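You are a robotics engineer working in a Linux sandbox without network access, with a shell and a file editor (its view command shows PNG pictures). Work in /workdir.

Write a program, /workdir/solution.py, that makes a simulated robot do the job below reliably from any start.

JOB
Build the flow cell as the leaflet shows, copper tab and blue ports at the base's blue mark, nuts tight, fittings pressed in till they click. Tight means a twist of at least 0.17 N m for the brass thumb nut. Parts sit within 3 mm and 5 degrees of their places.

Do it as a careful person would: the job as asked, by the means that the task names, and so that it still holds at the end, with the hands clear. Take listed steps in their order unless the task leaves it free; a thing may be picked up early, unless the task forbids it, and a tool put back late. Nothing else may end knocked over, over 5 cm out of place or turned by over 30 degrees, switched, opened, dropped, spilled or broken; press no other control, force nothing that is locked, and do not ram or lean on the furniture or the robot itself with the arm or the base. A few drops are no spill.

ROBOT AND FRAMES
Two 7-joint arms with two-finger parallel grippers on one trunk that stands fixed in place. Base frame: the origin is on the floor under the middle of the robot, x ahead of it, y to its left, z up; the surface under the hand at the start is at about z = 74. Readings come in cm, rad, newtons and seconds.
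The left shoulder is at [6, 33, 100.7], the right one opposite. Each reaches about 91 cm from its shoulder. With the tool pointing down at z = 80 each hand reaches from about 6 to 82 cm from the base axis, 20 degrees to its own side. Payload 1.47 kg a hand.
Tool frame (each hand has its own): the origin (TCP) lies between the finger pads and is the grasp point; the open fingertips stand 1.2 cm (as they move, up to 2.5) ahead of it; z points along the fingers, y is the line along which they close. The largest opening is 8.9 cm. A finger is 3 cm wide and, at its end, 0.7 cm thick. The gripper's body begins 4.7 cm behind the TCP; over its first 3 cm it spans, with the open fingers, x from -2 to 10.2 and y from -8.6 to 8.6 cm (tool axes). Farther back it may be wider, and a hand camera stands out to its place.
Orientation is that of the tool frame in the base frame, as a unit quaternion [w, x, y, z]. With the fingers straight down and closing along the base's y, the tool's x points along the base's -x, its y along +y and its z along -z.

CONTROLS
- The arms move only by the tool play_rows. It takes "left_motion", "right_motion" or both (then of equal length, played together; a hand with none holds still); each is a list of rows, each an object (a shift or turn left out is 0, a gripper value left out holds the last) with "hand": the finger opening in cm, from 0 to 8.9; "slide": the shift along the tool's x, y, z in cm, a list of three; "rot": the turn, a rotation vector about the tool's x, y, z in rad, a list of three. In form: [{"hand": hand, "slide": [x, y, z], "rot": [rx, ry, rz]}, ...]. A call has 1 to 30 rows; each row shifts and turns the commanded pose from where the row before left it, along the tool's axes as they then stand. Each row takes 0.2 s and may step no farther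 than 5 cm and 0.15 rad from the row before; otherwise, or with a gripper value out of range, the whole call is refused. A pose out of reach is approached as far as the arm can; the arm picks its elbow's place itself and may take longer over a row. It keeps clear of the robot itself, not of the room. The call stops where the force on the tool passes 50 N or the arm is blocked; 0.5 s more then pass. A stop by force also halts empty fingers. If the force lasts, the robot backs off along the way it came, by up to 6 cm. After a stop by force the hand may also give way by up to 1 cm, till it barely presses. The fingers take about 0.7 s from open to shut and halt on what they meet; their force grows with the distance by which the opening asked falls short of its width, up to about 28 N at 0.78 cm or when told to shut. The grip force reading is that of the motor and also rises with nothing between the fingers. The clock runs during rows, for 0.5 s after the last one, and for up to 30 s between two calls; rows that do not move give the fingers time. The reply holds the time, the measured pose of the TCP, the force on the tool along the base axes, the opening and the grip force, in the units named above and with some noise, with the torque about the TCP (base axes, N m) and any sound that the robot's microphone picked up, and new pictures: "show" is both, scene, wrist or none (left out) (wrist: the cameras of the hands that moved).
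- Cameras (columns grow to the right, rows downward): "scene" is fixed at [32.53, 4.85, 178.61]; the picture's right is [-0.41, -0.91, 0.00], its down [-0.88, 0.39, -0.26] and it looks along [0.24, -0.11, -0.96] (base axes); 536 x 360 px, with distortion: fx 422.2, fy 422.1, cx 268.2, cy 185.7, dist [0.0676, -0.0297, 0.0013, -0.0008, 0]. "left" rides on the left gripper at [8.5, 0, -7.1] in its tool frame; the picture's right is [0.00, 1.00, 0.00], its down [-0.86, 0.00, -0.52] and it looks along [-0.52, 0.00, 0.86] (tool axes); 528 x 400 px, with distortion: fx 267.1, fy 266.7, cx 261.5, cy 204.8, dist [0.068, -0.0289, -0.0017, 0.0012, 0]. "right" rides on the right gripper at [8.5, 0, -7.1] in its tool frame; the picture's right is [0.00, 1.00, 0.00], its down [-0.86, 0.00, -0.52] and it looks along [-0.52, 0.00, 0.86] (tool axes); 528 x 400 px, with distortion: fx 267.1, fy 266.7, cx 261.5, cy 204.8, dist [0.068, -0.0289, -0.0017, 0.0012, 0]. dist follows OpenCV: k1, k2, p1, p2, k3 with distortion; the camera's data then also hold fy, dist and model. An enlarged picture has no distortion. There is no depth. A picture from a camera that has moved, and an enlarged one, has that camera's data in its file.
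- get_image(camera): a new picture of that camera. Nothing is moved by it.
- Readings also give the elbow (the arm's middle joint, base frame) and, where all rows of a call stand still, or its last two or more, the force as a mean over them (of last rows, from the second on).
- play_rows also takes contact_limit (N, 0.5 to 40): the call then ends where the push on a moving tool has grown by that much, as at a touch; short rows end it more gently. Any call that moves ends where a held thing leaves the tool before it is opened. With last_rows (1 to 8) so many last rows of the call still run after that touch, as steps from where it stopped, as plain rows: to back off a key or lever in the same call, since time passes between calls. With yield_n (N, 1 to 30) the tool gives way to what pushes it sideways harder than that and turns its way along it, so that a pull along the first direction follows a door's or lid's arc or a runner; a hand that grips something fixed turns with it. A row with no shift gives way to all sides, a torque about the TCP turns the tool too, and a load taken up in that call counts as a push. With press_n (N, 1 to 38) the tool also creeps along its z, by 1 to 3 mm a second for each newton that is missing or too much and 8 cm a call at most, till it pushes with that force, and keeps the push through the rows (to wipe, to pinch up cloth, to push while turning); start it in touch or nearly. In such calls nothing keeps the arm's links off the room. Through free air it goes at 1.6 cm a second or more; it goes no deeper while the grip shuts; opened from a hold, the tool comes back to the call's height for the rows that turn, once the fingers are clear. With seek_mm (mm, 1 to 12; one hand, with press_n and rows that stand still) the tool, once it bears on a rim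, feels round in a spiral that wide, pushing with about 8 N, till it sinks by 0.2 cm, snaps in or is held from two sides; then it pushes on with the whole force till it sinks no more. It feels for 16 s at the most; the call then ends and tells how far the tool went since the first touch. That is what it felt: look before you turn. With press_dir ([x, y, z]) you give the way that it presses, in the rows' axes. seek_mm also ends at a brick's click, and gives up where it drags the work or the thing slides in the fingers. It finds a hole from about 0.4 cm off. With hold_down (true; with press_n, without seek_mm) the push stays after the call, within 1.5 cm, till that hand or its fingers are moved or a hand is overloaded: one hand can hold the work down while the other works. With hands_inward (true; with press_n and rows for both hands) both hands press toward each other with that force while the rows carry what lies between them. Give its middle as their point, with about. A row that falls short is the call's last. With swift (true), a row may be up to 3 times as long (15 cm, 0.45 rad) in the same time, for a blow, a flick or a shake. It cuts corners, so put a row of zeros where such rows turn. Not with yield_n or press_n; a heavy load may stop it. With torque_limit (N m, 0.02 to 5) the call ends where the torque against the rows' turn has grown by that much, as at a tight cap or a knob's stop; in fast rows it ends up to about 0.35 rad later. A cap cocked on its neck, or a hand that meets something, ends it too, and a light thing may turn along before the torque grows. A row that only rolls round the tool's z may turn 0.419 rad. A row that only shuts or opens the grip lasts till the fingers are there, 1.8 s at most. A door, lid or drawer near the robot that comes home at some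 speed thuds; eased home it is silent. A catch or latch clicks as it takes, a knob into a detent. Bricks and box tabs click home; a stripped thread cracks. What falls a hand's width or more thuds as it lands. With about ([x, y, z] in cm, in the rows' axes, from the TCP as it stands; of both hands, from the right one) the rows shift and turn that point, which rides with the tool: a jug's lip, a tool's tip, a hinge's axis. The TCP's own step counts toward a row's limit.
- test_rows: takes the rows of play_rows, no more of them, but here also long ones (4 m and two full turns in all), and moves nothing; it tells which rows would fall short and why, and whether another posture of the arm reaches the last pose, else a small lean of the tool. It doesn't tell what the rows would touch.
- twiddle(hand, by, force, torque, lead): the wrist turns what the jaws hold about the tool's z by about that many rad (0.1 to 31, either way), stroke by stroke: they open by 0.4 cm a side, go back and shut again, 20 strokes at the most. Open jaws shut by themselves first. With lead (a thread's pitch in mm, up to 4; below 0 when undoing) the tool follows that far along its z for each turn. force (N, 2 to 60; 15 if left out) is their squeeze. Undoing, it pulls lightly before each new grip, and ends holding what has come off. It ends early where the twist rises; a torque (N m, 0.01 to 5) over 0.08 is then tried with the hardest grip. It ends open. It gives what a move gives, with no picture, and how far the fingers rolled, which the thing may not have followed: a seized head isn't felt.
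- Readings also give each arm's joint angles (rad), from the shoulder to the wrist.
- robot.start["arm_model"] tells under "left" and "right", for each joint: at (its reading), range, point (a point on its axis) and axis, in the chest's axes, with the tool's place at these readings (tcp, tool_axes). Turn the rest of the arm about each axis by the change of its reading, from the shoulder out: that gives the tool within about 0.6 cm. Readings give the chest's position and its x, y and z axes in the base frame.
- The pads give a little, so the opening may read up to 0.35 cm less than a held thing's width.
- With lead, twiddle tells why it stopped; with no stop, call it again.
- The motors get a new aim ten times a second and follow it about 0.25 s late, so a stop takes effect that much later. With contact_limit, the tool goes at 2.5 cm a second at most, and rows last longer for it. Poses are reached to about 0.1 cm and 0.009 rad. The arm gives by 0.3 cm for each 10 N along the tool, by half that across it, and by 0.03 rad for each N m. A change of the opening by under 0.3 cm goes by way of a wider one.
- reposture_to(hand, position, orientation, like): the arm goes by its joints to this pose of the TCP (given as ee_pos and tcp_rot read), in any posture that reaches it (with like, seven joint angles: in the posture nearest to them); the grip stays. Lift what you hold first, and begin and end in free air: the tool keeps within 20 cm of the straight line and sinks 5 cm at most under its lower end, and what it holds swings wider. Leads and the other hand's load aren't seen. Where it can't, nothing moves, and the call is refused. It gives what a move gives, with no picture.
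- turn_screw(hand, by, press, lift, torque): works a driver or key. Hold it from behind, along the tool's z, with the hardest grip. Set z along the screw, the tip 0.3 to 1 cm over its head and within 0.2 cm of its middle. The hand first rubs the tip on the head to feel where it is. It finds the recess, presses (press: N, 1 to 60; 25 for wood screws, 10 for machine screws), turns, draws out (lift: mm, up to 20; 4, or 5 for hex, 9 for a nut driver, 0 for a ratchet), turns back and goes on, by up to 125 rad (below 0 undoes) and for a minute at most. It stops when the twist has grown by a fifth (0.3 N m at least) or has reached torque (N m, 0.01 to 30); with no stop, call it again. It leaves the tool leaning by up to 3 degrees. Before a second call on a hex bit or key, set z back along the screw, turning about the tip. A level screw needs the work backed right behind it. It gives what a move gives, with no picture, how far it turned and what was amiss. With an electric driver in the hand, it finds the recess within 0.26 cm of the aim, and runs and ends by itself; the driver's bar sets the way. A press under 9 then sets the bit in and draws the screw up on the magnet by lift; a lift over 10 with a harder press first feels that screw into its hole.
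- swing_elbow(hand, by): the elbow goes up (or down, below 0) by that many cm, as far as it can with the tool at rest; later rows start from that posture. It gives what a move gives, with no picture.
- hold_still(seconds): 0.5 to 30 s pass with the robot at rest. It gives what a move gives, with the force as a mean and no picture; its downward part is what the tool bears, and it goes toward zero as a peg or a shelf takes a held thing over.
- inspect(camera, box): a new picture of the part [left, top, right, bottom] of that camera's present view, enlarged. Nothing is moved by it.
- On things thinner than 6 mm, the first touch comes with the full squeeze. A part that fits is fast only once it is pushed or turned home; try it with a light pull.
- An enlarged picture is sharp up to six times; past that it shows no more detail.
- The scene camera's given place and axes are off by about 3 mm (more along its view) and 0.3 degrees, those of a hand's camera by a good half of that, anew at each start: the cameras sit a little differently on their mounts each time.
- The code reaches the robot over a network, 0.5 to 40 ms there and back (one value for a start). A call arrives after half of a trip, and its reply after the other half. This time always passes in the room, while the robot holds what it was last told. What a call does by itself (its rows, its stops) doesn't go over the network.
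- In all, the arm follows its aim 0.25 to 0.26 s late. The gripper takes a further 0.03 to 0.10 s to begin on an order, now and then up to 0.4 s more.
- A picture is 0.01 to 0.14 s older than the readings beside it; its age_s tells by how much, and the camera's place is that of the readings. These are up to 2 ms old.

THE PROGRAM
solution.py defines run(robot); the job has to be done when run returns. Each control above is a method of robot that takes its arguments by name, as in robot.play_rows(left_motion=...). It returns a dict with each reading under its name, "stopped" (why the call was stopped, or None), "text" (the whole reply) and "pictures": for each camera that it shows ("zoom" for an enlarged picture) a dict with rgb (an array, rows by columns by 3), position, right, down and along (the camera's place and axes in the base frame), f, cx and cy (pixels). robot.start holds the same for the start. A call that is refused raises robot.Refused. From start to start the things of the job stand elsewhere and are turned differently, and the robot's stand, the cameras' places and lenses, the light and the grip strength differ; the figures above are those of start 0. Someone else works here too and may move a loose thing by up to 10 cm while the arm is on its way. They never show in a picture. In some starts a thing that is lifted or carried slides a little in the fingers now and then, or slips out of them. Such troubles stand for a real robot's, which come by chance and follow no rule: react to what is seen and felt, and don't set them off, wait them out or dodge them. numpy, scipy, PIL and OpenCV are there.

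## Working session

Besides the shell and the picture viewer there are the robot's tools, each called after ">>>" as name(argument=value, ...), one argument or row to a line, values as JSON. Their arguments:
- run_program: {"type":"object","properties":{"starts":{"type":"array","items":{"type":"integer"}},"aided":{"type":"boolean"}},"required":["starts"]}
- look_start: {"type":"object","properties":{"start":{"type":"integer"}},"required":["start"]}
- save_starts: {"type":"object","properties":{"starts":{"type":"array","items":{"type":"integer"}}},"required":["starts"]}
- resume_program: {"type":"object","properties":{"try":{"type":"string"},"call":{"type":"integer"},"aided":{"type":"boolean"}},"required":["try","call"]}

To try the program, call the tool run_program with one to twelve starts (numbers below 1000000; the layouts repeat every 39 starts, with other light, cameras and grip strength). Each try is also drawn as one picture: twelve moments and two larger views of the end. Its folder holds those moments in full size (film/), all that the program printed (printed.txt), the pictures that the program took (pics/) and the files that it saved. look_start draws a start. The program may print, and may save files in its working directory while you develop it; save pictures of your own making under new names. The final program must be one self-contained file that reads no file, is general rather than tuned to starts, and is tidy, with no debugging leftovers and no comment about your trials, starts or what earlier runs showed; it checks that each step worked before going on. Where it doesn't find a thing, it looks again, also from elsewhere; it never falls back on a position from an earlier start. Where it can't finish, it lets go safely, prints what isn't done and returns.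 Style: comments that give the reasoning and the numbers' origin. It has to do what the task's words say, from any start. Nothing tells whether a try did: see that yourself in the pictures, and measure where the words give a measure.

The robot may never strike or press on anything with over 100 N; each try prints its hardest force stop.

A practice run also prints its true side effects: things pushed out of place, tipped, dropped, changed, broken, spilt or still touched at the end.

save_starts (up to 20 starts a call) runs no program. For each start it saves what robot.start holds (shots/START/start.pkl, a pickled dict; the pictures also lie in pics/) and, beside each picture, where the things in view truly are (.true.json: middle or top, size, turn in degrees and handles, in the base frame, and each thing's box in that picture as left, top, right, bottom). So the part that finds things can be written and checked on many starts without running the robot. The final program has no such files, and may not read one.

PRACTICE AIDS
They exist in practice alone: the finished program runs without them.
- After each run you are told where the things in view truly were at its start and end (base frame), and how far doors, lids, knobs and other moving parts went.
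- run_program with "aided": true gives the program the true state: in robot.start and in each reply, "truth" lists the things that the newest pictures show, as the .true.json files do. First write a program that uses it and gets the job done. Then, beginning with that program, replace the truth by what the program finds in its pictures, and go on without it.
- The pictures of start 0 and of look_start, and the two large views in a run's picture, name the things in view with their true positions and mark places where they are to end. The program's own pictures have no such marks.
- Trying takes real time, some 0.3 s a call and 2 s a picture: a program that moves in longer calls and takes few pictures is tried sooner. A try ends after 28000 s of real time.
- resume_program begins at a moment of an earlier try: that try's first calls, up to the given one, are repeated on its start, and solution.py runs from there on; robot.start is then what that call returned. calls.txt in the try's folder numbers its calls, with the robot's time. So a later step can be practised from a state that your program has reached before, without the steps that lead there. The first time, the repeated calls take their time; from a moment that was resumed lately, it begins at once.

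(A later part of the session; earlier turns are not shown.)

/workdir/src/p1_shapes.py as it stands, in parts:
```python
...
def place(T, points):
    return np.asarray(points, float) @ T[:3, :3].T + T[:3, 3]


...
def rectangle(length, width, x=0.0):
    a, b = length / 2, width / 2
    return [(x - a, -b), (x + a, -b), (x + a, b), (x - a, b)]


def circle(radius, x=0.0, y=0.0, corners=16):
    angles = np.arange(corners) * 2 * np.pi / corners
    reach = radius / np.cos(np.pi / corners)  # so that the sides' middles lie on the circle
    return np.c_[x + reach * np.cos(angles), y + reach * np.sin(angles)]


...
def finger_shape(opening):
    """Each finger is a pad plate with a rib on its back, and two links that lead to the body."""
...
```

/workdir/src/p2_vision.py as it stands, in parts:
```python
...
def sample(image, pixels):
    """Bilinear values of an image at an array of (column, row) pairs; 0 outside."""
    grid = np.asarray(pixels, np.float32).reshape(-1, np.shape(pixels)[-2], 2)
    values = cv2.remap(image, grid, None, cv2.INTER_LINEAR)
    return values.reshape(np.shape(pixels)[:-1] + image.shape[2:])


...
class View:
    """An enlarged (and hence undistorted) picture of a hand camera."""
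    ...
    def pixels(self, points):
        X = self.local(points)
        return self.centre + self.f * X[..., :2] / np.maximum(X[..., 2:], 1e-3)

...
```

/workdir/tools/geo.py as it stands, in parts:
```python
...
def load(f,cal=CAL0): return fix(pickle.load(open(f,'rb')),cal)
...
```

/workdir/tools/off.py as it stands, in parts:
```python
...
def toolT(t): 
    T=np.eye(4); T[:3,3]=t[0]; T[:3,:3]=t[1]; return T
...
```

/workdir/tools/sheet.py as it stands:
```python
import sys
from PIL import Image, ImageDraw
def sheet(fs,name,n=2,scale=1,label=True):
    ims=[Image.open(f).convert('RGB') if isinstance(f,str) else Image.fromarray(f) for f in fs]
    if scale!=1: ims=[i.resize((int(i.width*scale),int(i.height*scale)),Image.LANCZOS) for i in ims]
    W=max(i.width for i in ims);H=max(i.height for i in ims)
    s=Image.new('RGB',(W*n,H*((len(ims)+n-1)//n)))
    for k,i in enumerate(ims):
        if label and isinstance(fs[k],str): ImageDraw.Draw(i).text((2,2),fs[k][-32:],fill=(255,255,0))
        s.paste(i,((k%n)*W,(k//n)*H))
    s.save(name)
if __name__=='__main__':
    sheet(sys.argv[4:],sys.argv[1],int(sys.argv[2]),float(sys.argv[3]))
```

View /workdir/pics/a.png

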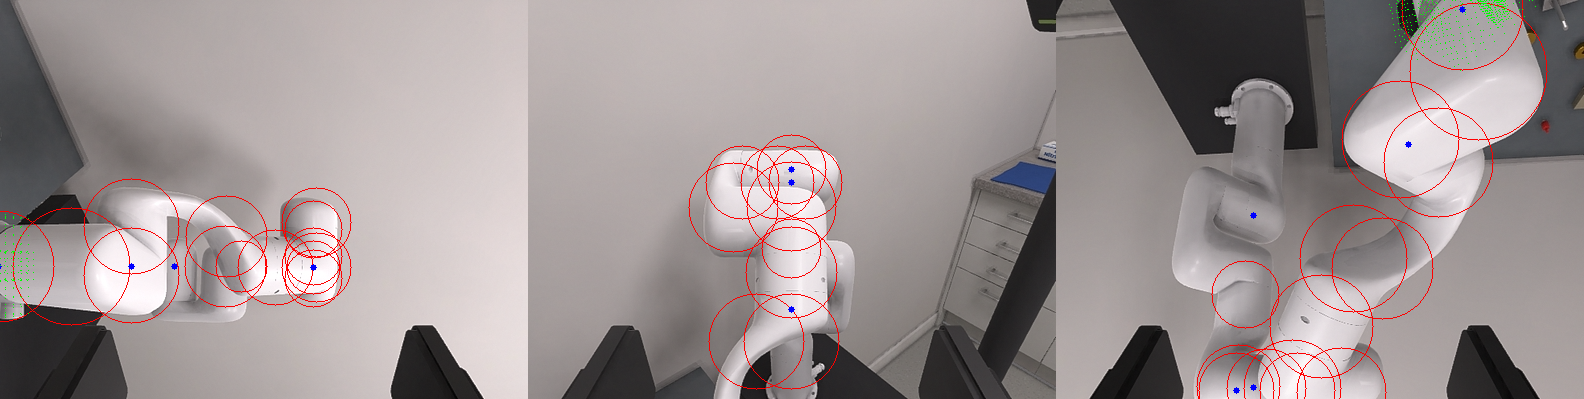

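```bash
cd /workdir; cat > /tmp/b.py <<'E'
exec(open('/workdir/tools/off.py').read())
ims=[]
for i in (0,6,9,12,15,19):
    st=pickle.load(open(f'shots/{i}/start.pkl','rb')); ims.append(st['pictures']['scene']['rgb'])
for i in (0,9,15):
    st=pickle.load(open(f'shots/{i}/start.pkl','rb')); ims.append(st['pictures']['left']['rgb'])
sheet(ims,'pics/a.png',3)
E
python3 /tmp/b.py
```

```text
(no output)
```

View /workdir/pics/a.png

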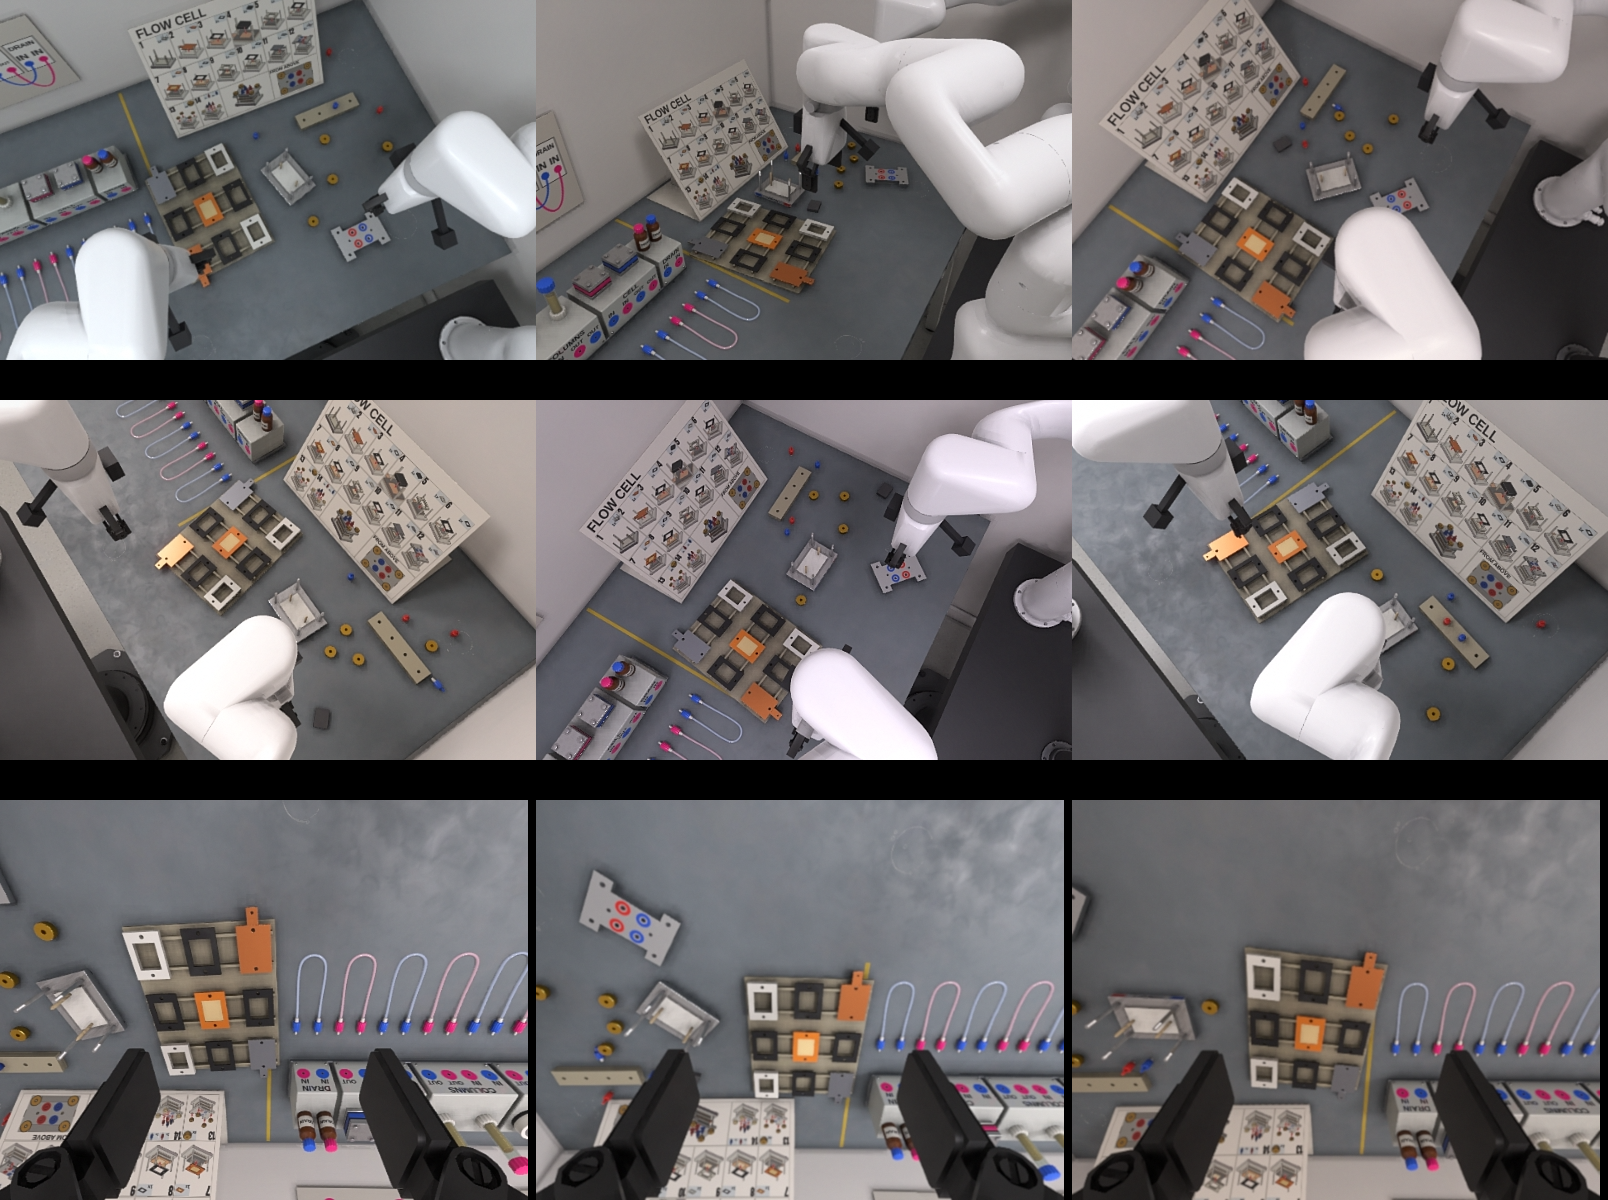

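```bash
cd /workdir; cat > /tmp/b.py <<'E'
exec(open('/workdir/tools/off.py').read())
def und(p):
    K=np.array([[p['f'],0,p['cx']],[0,p.get('fy',p['f']),p['cy']],[0,0,1]])
    return View(dict(p,rgb=cv2.undistort(p['rgb'],K,np.array(p['dist'],float))),np.eye(4),[])
ims=[]
for i in (0,6,9,10,15,18):
    st=pickle.load(open(f'shots/{i}/start.pkl','rb')); a=[T for n,T,s in pickle.load(open(f'data/known{i}.pkl','rb')) if 'anode' in n][0]
    for cam in('left','scene'):
        v=und(st['pictures'][cam]); y,x=np.meshgrid(np.arange(24,-8,-0.1),np.arange(20,-12,-0.1))
        G=np.dstack([x+a[0,3],y+a[1,3],np.full_like(x,74)]); im=np.clip(sample(v.rgb,v.pixels(G)),0,255).astype(np.uint8)
        for k in range(0,320,40): im[k,::3]=(0,255,0); im[::3,k]=(0,255,0)
        cv2.circle(im,(240,200),3,(255,0,0),-1); cv2.putText(im,f'{i} {cam} {a[0,3]:.0f},{a[1,3]:.0f}',(3,314),0,0.5,(255,255,0)); ims.append(im)
sheet(ims,'pics/a.png',4)
E
python3 /tmp/b.py
```

```text
(no output)
```

View /workdir/pics/a.png

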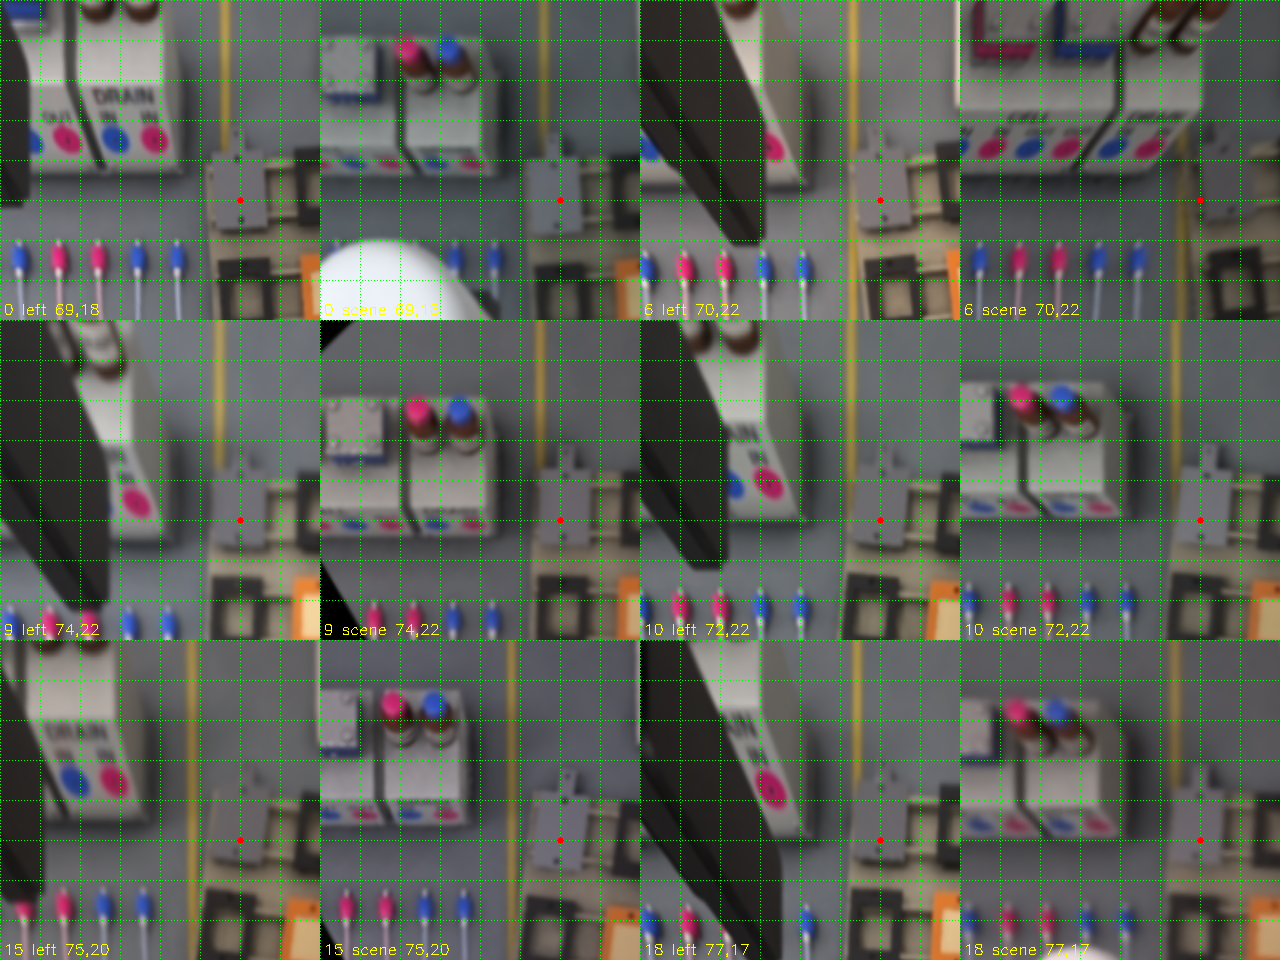

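```bash
cd /workdir; ls runs/003_start0 runs/004_start0 runs/006_start0 runs/012_start0; cat > /tmp/b.py <<'E'
exec(open('/workdir/tools/off.py').read())
import glob
for f in sorted(glob.glob('runs/00[346]_start0/*.pkl')+glob.glob('runs/012_start0/*.pkl')):
    p=pickle.load(open(f,'rb'))
    if isinstance(p,dict): print(f,p.get('position'),p.get('along'),p.get('width'),'dist' in p)
E
python3 /tmp/b.py | head -40; grep -n "width\|grip\|jump" runs/004_start0/solution.py | tail -20
```

```text
runs/003_start0:
calls.txt
film
film.png
pics
printed.txt
solution.py

runs/004_start0:
base0f.pkl
base0z.pkl
base1f.pkl
base1z.pkl
base2f.pkl
base2z.pkl
base3f.pkl
base3z.pkl
base4f.pkl
base4z.pkl
calls.txt
endf.pkl
endz.pkl
film
film.png
over.pkl
pics
printed.txt
solution.py

runs/006_start0:
calls.txt
film
film.png
fing0.pkl
fing1.2.pkl
fing2.5.pkl
fing5.pkl
fing7.pkl
fing8.9.pkl
own0.pkl
own1.2.pkl
own2.5.pkl
own5.pkl
own7.pkl
own8.9.pkl
pics
printed.txt
side.pkl
side2.pkl
solution.py

runs/012_start0:
calls.txt
end.pkl
film
film.png
held0.pkl
held1.pkl
over0.pkl
over1.pkl
pics
pre0.pkl
pre1.pkl
printed.txt
solution.py
runs/004_start0/base0f.pkl [ 55.05 -13.45 105.4 ] [ 0.064  0.009 -0.998] None True
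runs/004_start0/base0z.pkl [ 55.05 -13.45 105.4 ] [ 0.064  0.009 -0.998] None False
runs/004_start0/base1f.pkl [ 46.41 -15.49  96.38] [ 0.495  0.132 -0.859] None True
runs/004_start0/base1z.pkl [ 46.4  -15.49  96.37] [ 0.495  0.132 -0.859] None False
runs/004_start0/base2f.pkl [ 52.64 -21.77  96.5 ] [ 0.269  0.444 -0.855] None True
runs/004_start0/base2z.pkl [ 52.64 -21.78  96.5 ] [ 0.269  0.443 -0.855] None False
runs/004_start0/base3f.pkl [55.13  0.11 96.41] [ 0.129 -0.502 -0.855] None True
runs/004_start0/base3z.pkl [55.13  0.1  96.42] [ 0.128 -0.502 -0.855] None False
runs/004_start0/base4f.pkl [45.41 -5.07 94.05] [ 0.559 -0.36  -0.747] None True
runs/004_start0/base4z.pkl [45.41 -5.07 94.05] [ 0.559 -0.36  -0.747] None False
runs/004_start0/endf.pkl [43.46 -4.18 94.59] [ 0.53  -0.304 -0.791] None True
runs/004_start0/endz.pkl [43.46 -4.18 94.59] [ 0.531 -0.304 -0.791] None False
runs/004_start0/over.pkl [ 55.4  -18.7  115.13] [ 0.201 -0.066 -0.977] None True
runs/006_start0/fing0.pkl [45.03 14.   99.96] [-0.003 -1.     0.001] 8.86 False
runs/006_start0/fing1.2.pkl [45.03 14.   99.96] [-0.003 -1.     0.001] 8.86 False
runs/006_start0/fing2.5.pkl [45.03 13.99 99.96] [-0.003 -1.     0.001] 8.86 False
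runs/006_start0/fing5.pkl [45.03 14.   99.96] [-0.003 -1.     0.001] 8.86 False
runs/006_start0/fing7.pkl [45.03 14.   99.96] [-0.003 -1.     0.001] 8.86 False
runs/006_start0/fing8.9.pkl [45.03 14.   99.96] [-0.003 -1.     0.001] 8.86 False
runs/006_start0/own0.pkl [ 44.96   0.49 107.12] [ 0.001 -0.518 -0.855] 0.0 True
runs/006_start0/own1.2.pkl [ 44.96   0.49 107.12] [ 0.001 -0.518 -0.855] 1.21 True
runs/006_start0/own2.5.pkl [ 44.96   0.49 107.12] [ 0.001 -0.518 -0.855] 2.5 True
runs/006_start0/own5.pkl [ 44.96   0.49 107.12] [ 0.001 -0.518 -0.855] 4.99 True
runs/006_start0/own7.pkl [ 44.96   0.49 107.12] [ 0.001 -0.518 -0.855] 6.99 True
runs/006_start0/own8.9.pkl [ 44.96   0.49 107.12] [ 0.001 -0.518 -0.855] 8.91 True
runs/006_start0/side.pkl [45.03 14.   99.96] [-0.003 -1.     0.001] 8.86 True
runs/006_start0/side2.pkl [45.03 13.99 99.96] [-0.003 -1.     0.001] 8.86 True
runs/012_start0/end.pkl [66.46 -9.8  99.13] [-0.492 -0.138 -0.86 ] 6.5 False
runs/012_start0/held0.pkl [80.29 -6.86 91.07] [-0.503 -0.132 -0.854] 1.26 False
runs/012_start0/held1.pkl [ 79.38 -29.24  91.15] [-0.5   -0.133 -0.856] 1.25 False
runs/012_start0/over0.pkl [ 65.46 -11.68  92.02] [-0.499 -0.135 -0.856] 1.26 False
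runs/012_start0/over1.pkl [64.58 -8.72 92.09] [-0.498 -0.135 -0.857] 1.25 False
runs/012_start0/pre0.pkl [80.27 -6.85 91.14] [-0.501 -0.131 -0.855] 3.19 False
runs/012_start0/pre1.pkl [ 79.33 -29.24  91.1 ] [-0.499 -0.133 -0.856] 3.15 False
```

```bash
cd /workdir; sed -n '/^def run/,$p' runs/006_start0/solution.py | head -30; cat > /tmp/b.py <<'E'
exec(open('/workdir/tools/off.py').read())
ims=[]
for w in (1.2,2.5,5,7,8.9):
    p=pickle.load(open(f'runs/006_start0/fing{w}.pkl','rb')); o=pickle.load(open(f'runs/006_start0/own{w}.pkl','rb'))
    T=toolT(o['tcp']); v=View(p,np.eye(4),[])
    y,z=np.meshgrid(np.arange(-10,10,0.04),np.arange(-10,3,0.04)); G=place(T,np.dstack([np.zeros_like(y),y,z]))
    im=np.clip(255*(sample(v.rgb,v.pixels(G))/255)**0.6,0,255).astype(np.uint8)
    im[::25,::5]=(0,255,0); im[::5,::25]=(0,255,0)
    for B,h,_ in finger_shape(w).blocks:
        a=(B[1:3,3]-h[1:]+10)/0.04; b=(B[1:3,3]+h[1:]+10)/0.04; cv2.rectangle(im,tuple(map(int,a)),tuple(map(int,b)),(255,0,0),1)
    ims.append(im)
sheet(ims,'pics/a.png',3)
E
python3 /tmp/b.py
```

```text
def run(robot):
    b=Bot(robot); t0=time.time()
    h='right'; D=np.radians
    b.go('left',[35,35,105])
    P=np.array([58,-12,92.]); R=down(D(-60))
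    b.jump(h,P,R)
    def st(tag):
        p,R1=b.pose(h); print(tag,p-P,m2rv(R.T@R1)*1000,np.round(np.degrees(b.last[h+'_joint angles']),1),b.last['t'])
    for i in range(6):
        b.play(h,[{}]); st('zero')
    for i in range(3):
        b.take(robot.hold_still(seconds=1)); st('hold')
    def rel(d):
        b.play(h,[{'slide':[float(v) for v in R.T@np.array(d)]}])
    for i in range(4):
        rel([0,0,3]); st('up'); rel([0,0,-3]); st('dn')
    for i in range(12):
        rel([0.03,0,0]); st('+x')
    for i in range(8):
        rel([0,0.03,0]); st('+y')
    for k in range(3):
        P=P+[1.3,2.1,-1]
        for i in range(6):
            p0,R0=b.pose(h); b.play(h,b.rows(p0,R0,P,R)); st('loop')
    for k in range(3):
        P=P+[-1.3,-2.1,1]
        for i in range(4):
            b.take(robot.reposture_to(hand=h,position=list(map(float,P)),orientation=matq(R),like=b.last[h+'_joint angles'])); st('repo')
    # the fingers seen by the other hand
    b.jump(h,[45,-8,100],down(D(-90)))
```

View /workdir/pics/a.png

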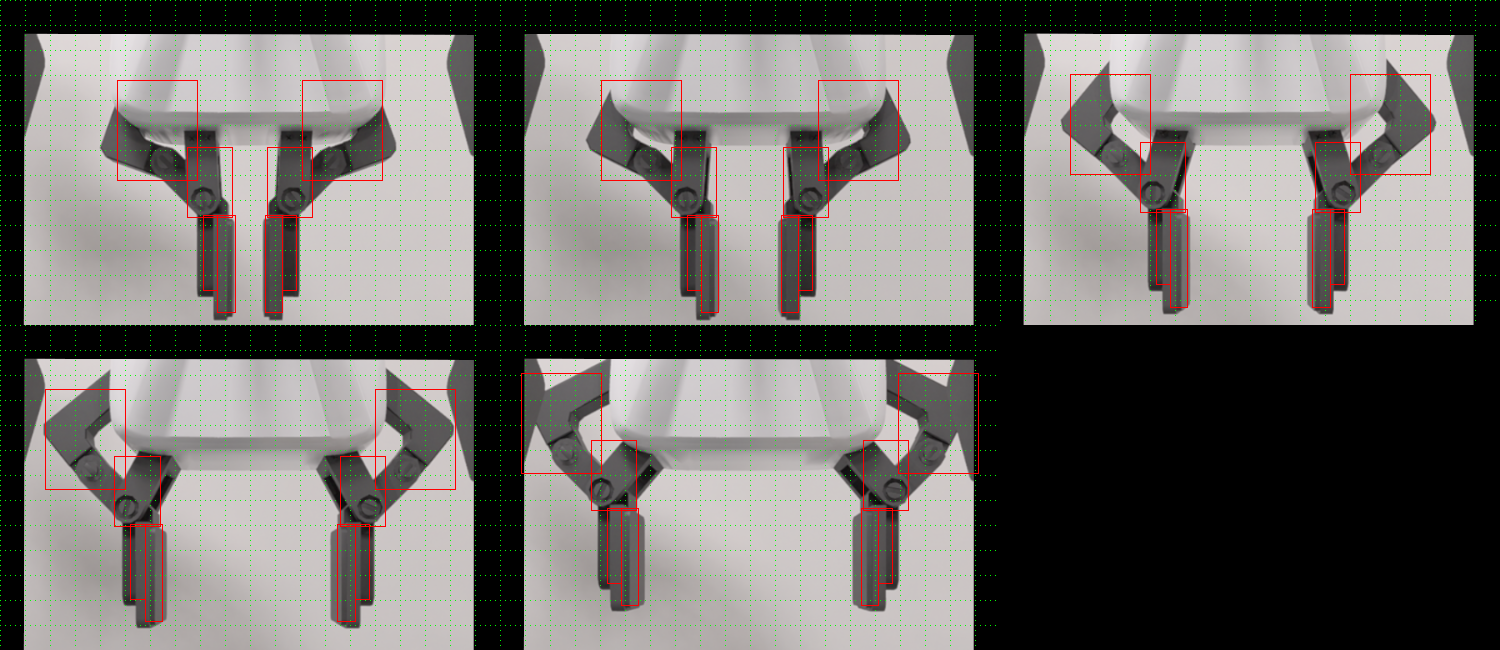

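```bash
cd /workdir; cat runs/0{07,09,10,11,12}_start0/printed.txt | grep -a "STOP\||" | cut -c1-260 | sed 's/[0-9.-]\+/N/g' | sort | uniq -c | sort -rn | head -30; sed -n '/^def run/,$p' runs/010_start0/solution.py; cat runs/010_start0/printed.txt | grep -a -v "^ik" | cut -c1-250 | tail -32; head -20 runs/010_start0/calls.txt
```

```text
     14 STOP stopped in row N (right hand): the force on the tool changed by as much as was asked; the commanded pose now lies on the row's line, as far along as the tool got
     14    | stopped in row N (right hand): the force on the tool changed by as much as was asked; the commanded pose now lies on the row's line, as far along as the tool got
      5    | strokes: N
      5    | fingers rolled: N
      4    | stopped: the twist at the wrist rose to the torque asked for
      3 STOP stopped in row N (left hand): the force on the tool changed by as much as was asked; the commanded pose now lies on the row's line, as far along as the tool got
      3    | stopped in row N (left hand): the force on the tool changed by as much as was asked; the commanded pose now lies on the row's line, as far along as the tool got
      3    | heard: pop
      2    | heard: snap
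def run(robot):
    b=Bot(robot); t0=time.time(); D=np.radians; h='right'
    st=pickle.load(open('/workdir/shots/0/start.pkl','rb')); b.kin={k:Kin(st,k) for k in('left','right')}
    B=np.array([58.43,-12.02]); M=Rz(D(15))[:2,:2]
    R=down(D(195)); b.cmd[h]=(np.array([58.36,-12.06,88]),R)
    b.go(h,[58.7,-11.9,86],hand=7); b.go(h,[58.7,-11.9,84.5],yield_n=10,step=0.5); b.grip(h,4.5)
    b.go(h,[58.7,-11.9,85.4],yield_n=10,step=0.5); b.go(h,[*B,85.4],yield_n=10,step=0.5)
    b.go(h,[*B,82.1],yield_n=10,step=0.5,contact_limit=10); b.grip(h,6.5); b.go(h,[*B,92]); b.zoom_at(h,[*B,81],8,'end')
    b.pic('scene'); truth(b,'plate'); truth(b,'base')
    nut=np.array([53.5,-22.2]); rod=B+M@[-4.6,-3.0]; yaw=D(-120)
    b.jump(h,[*nut,88],down(yaw)); b.go(h,[*nut,79],hand=4); b.go(h,[*nut,74.35+2.5],yield_n=10,step=0.5,contact_limit=8); b.grip(h,1.7)
    b.go(h,[*nut,88]); b.go(h,[*rod,88]); b.go(h,[*rod,85.8],yield_n=10); b.zoom_at(h,[*rod,83],4,'nut_over')
    b.go(h,[*rod,83],yield_n=10,step=0.25,contact_limit=5); b.pic(h); truth(b,'nut')
    for i in range(5):
        t=time.time()
        r=b.take(robot.twiddle(hand=h,by=31,lead=1.0,torque=0.22)); b.extra(r); b.say('tw',h); print('real',time.time()-t)
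        b.pic(h); truth(b,'nut'); b.zoom_at(h,[*rod,82],4,f'nut{i}')
real 66.94797205924988
   T brass thumb nut [45.7, -13.1, 74.8] 9.0 0 [74.0, 75.6]
   T brass thumb nut [54.7, -16.1, 81.8] 70.0 0 [81.0, 82.6]
   T brass thumb nut [64.1, -25.1, 74.8] 36.0 0 [74.0, 75.6]
   T brass thumb nut [55.8, -39.1, 74.8] 66.0 0 [74.0, 75.6]
   | fingers rolled: 0.035
   | strokes: 2
   | stopped: the twist at the wrist rose to the torque asked for
tw right [ 54.78 -16.06  84.29] err [-0.13 -0.02 -0.59] [0.002 0.007 2.236] q [0.412, 0.314, -0.08, 2.04, 0.033, 0.784, 1.496] F [-0.2, 0.3, 0.5] T [0.0, 0.03, -0.03] w 3.73 0.0 t 339.7
real 10.414474725723267
   T brass thumb nut [45.7, -13.1, 74.8] 9.0 0 [74.0, 75.6]
   T brass thumb nut [54.7, -16.1, 81.8] 70.0 0 [81.0, 82.6]
   T brass thumb nut [64.1, -25.1, 74.8] 36.0 0 [74.0, 75.6]
   T brass thumb nut [55.8, -39.1, 74.8] 66.0 0 [74.0, 75.6]
   | fingers rolled: 0.0
   | strokes: 2
   | stopped: the twist at the wrist rose to the torque asked for
tw right [ 54.78 -16.06  84.29] err [-0.12 -0.03 -0.61] [-0.     0.006  2.257] q [0.414, 0.316, -0.084, 2.039, 0.033, 0.787, 1.518] F [-1.0, -0.1, -0.3] T [-0.04, -0.02, 0.01] w 3.66 0.1 t 351.4
real 10.649693012237549
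   T brass thumb nut [45.7, -13.1, 74.8] 9.0 0 [74.0, 75.6]
   T brass thumb nut [54.7, -16.1, 81.8] 70.0 0 [81.0, 82.6]
   T brass thumb nut [64.1, -25.1, 74.8] 36.0 0 [74.0, 75.6]
   T brass thumb nut [55.8, -39.1, 74.8] 66.0 0 [74.0, 75.6]
   | fingers rolled: 0.384
   | strokes: 2
   | stopped: the twist at the wrist rose to the torque asked for
tw right [ 54.78 -16.06  84.29] err [-0.11 -0.08 -0.63] [-0.003  0.005  2.777] q [0.483, 0.319, -0.157, 2.035, 0.065, 0.791, 2.018] F [-0.5, -0.4, 0.0] T [0.01, 0.02, -0.02] w 3.72 0.0 t 364.4
real 10.595046281814575
   T brass thumb nut [45.7, -13.1, 74.8] 9.0 0 [74.0, 75.6]
   T brass thumb nut [54.7, -16.1, 81.8] 70.0 0 [81.0, 82.6]
   T brass thumb nut [64.1, -25.1, 74.8] 36.0 0 [74.0, 75.6]
   T brass thumb nut [55.8, -39.1, 74.8] 66.0 0 [74.0, 75.6]
1 1.9 s reposture_to
2 6.5 s reposture_to
3 7.8 s play_rows
4 9.1 s play_rows
5 10.7 s play_rows
6 11.7 s play_rows
7 12.8 s play_rows
8 15.0 s reposture_to
9 15.9 s play_rows
10 18.4 s play_rows
11 20.1 s play_rows
12 21.2 s play_rows
13 21.2 s inspect
14 23.4 s reposture_to
15 24.7 s play_rows
16 26.0 s play_rows
17 27.1 s play_rows
18 28.8 s play_rows
19 29.9 s play_rows
20 31.3 s reposture_to
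```

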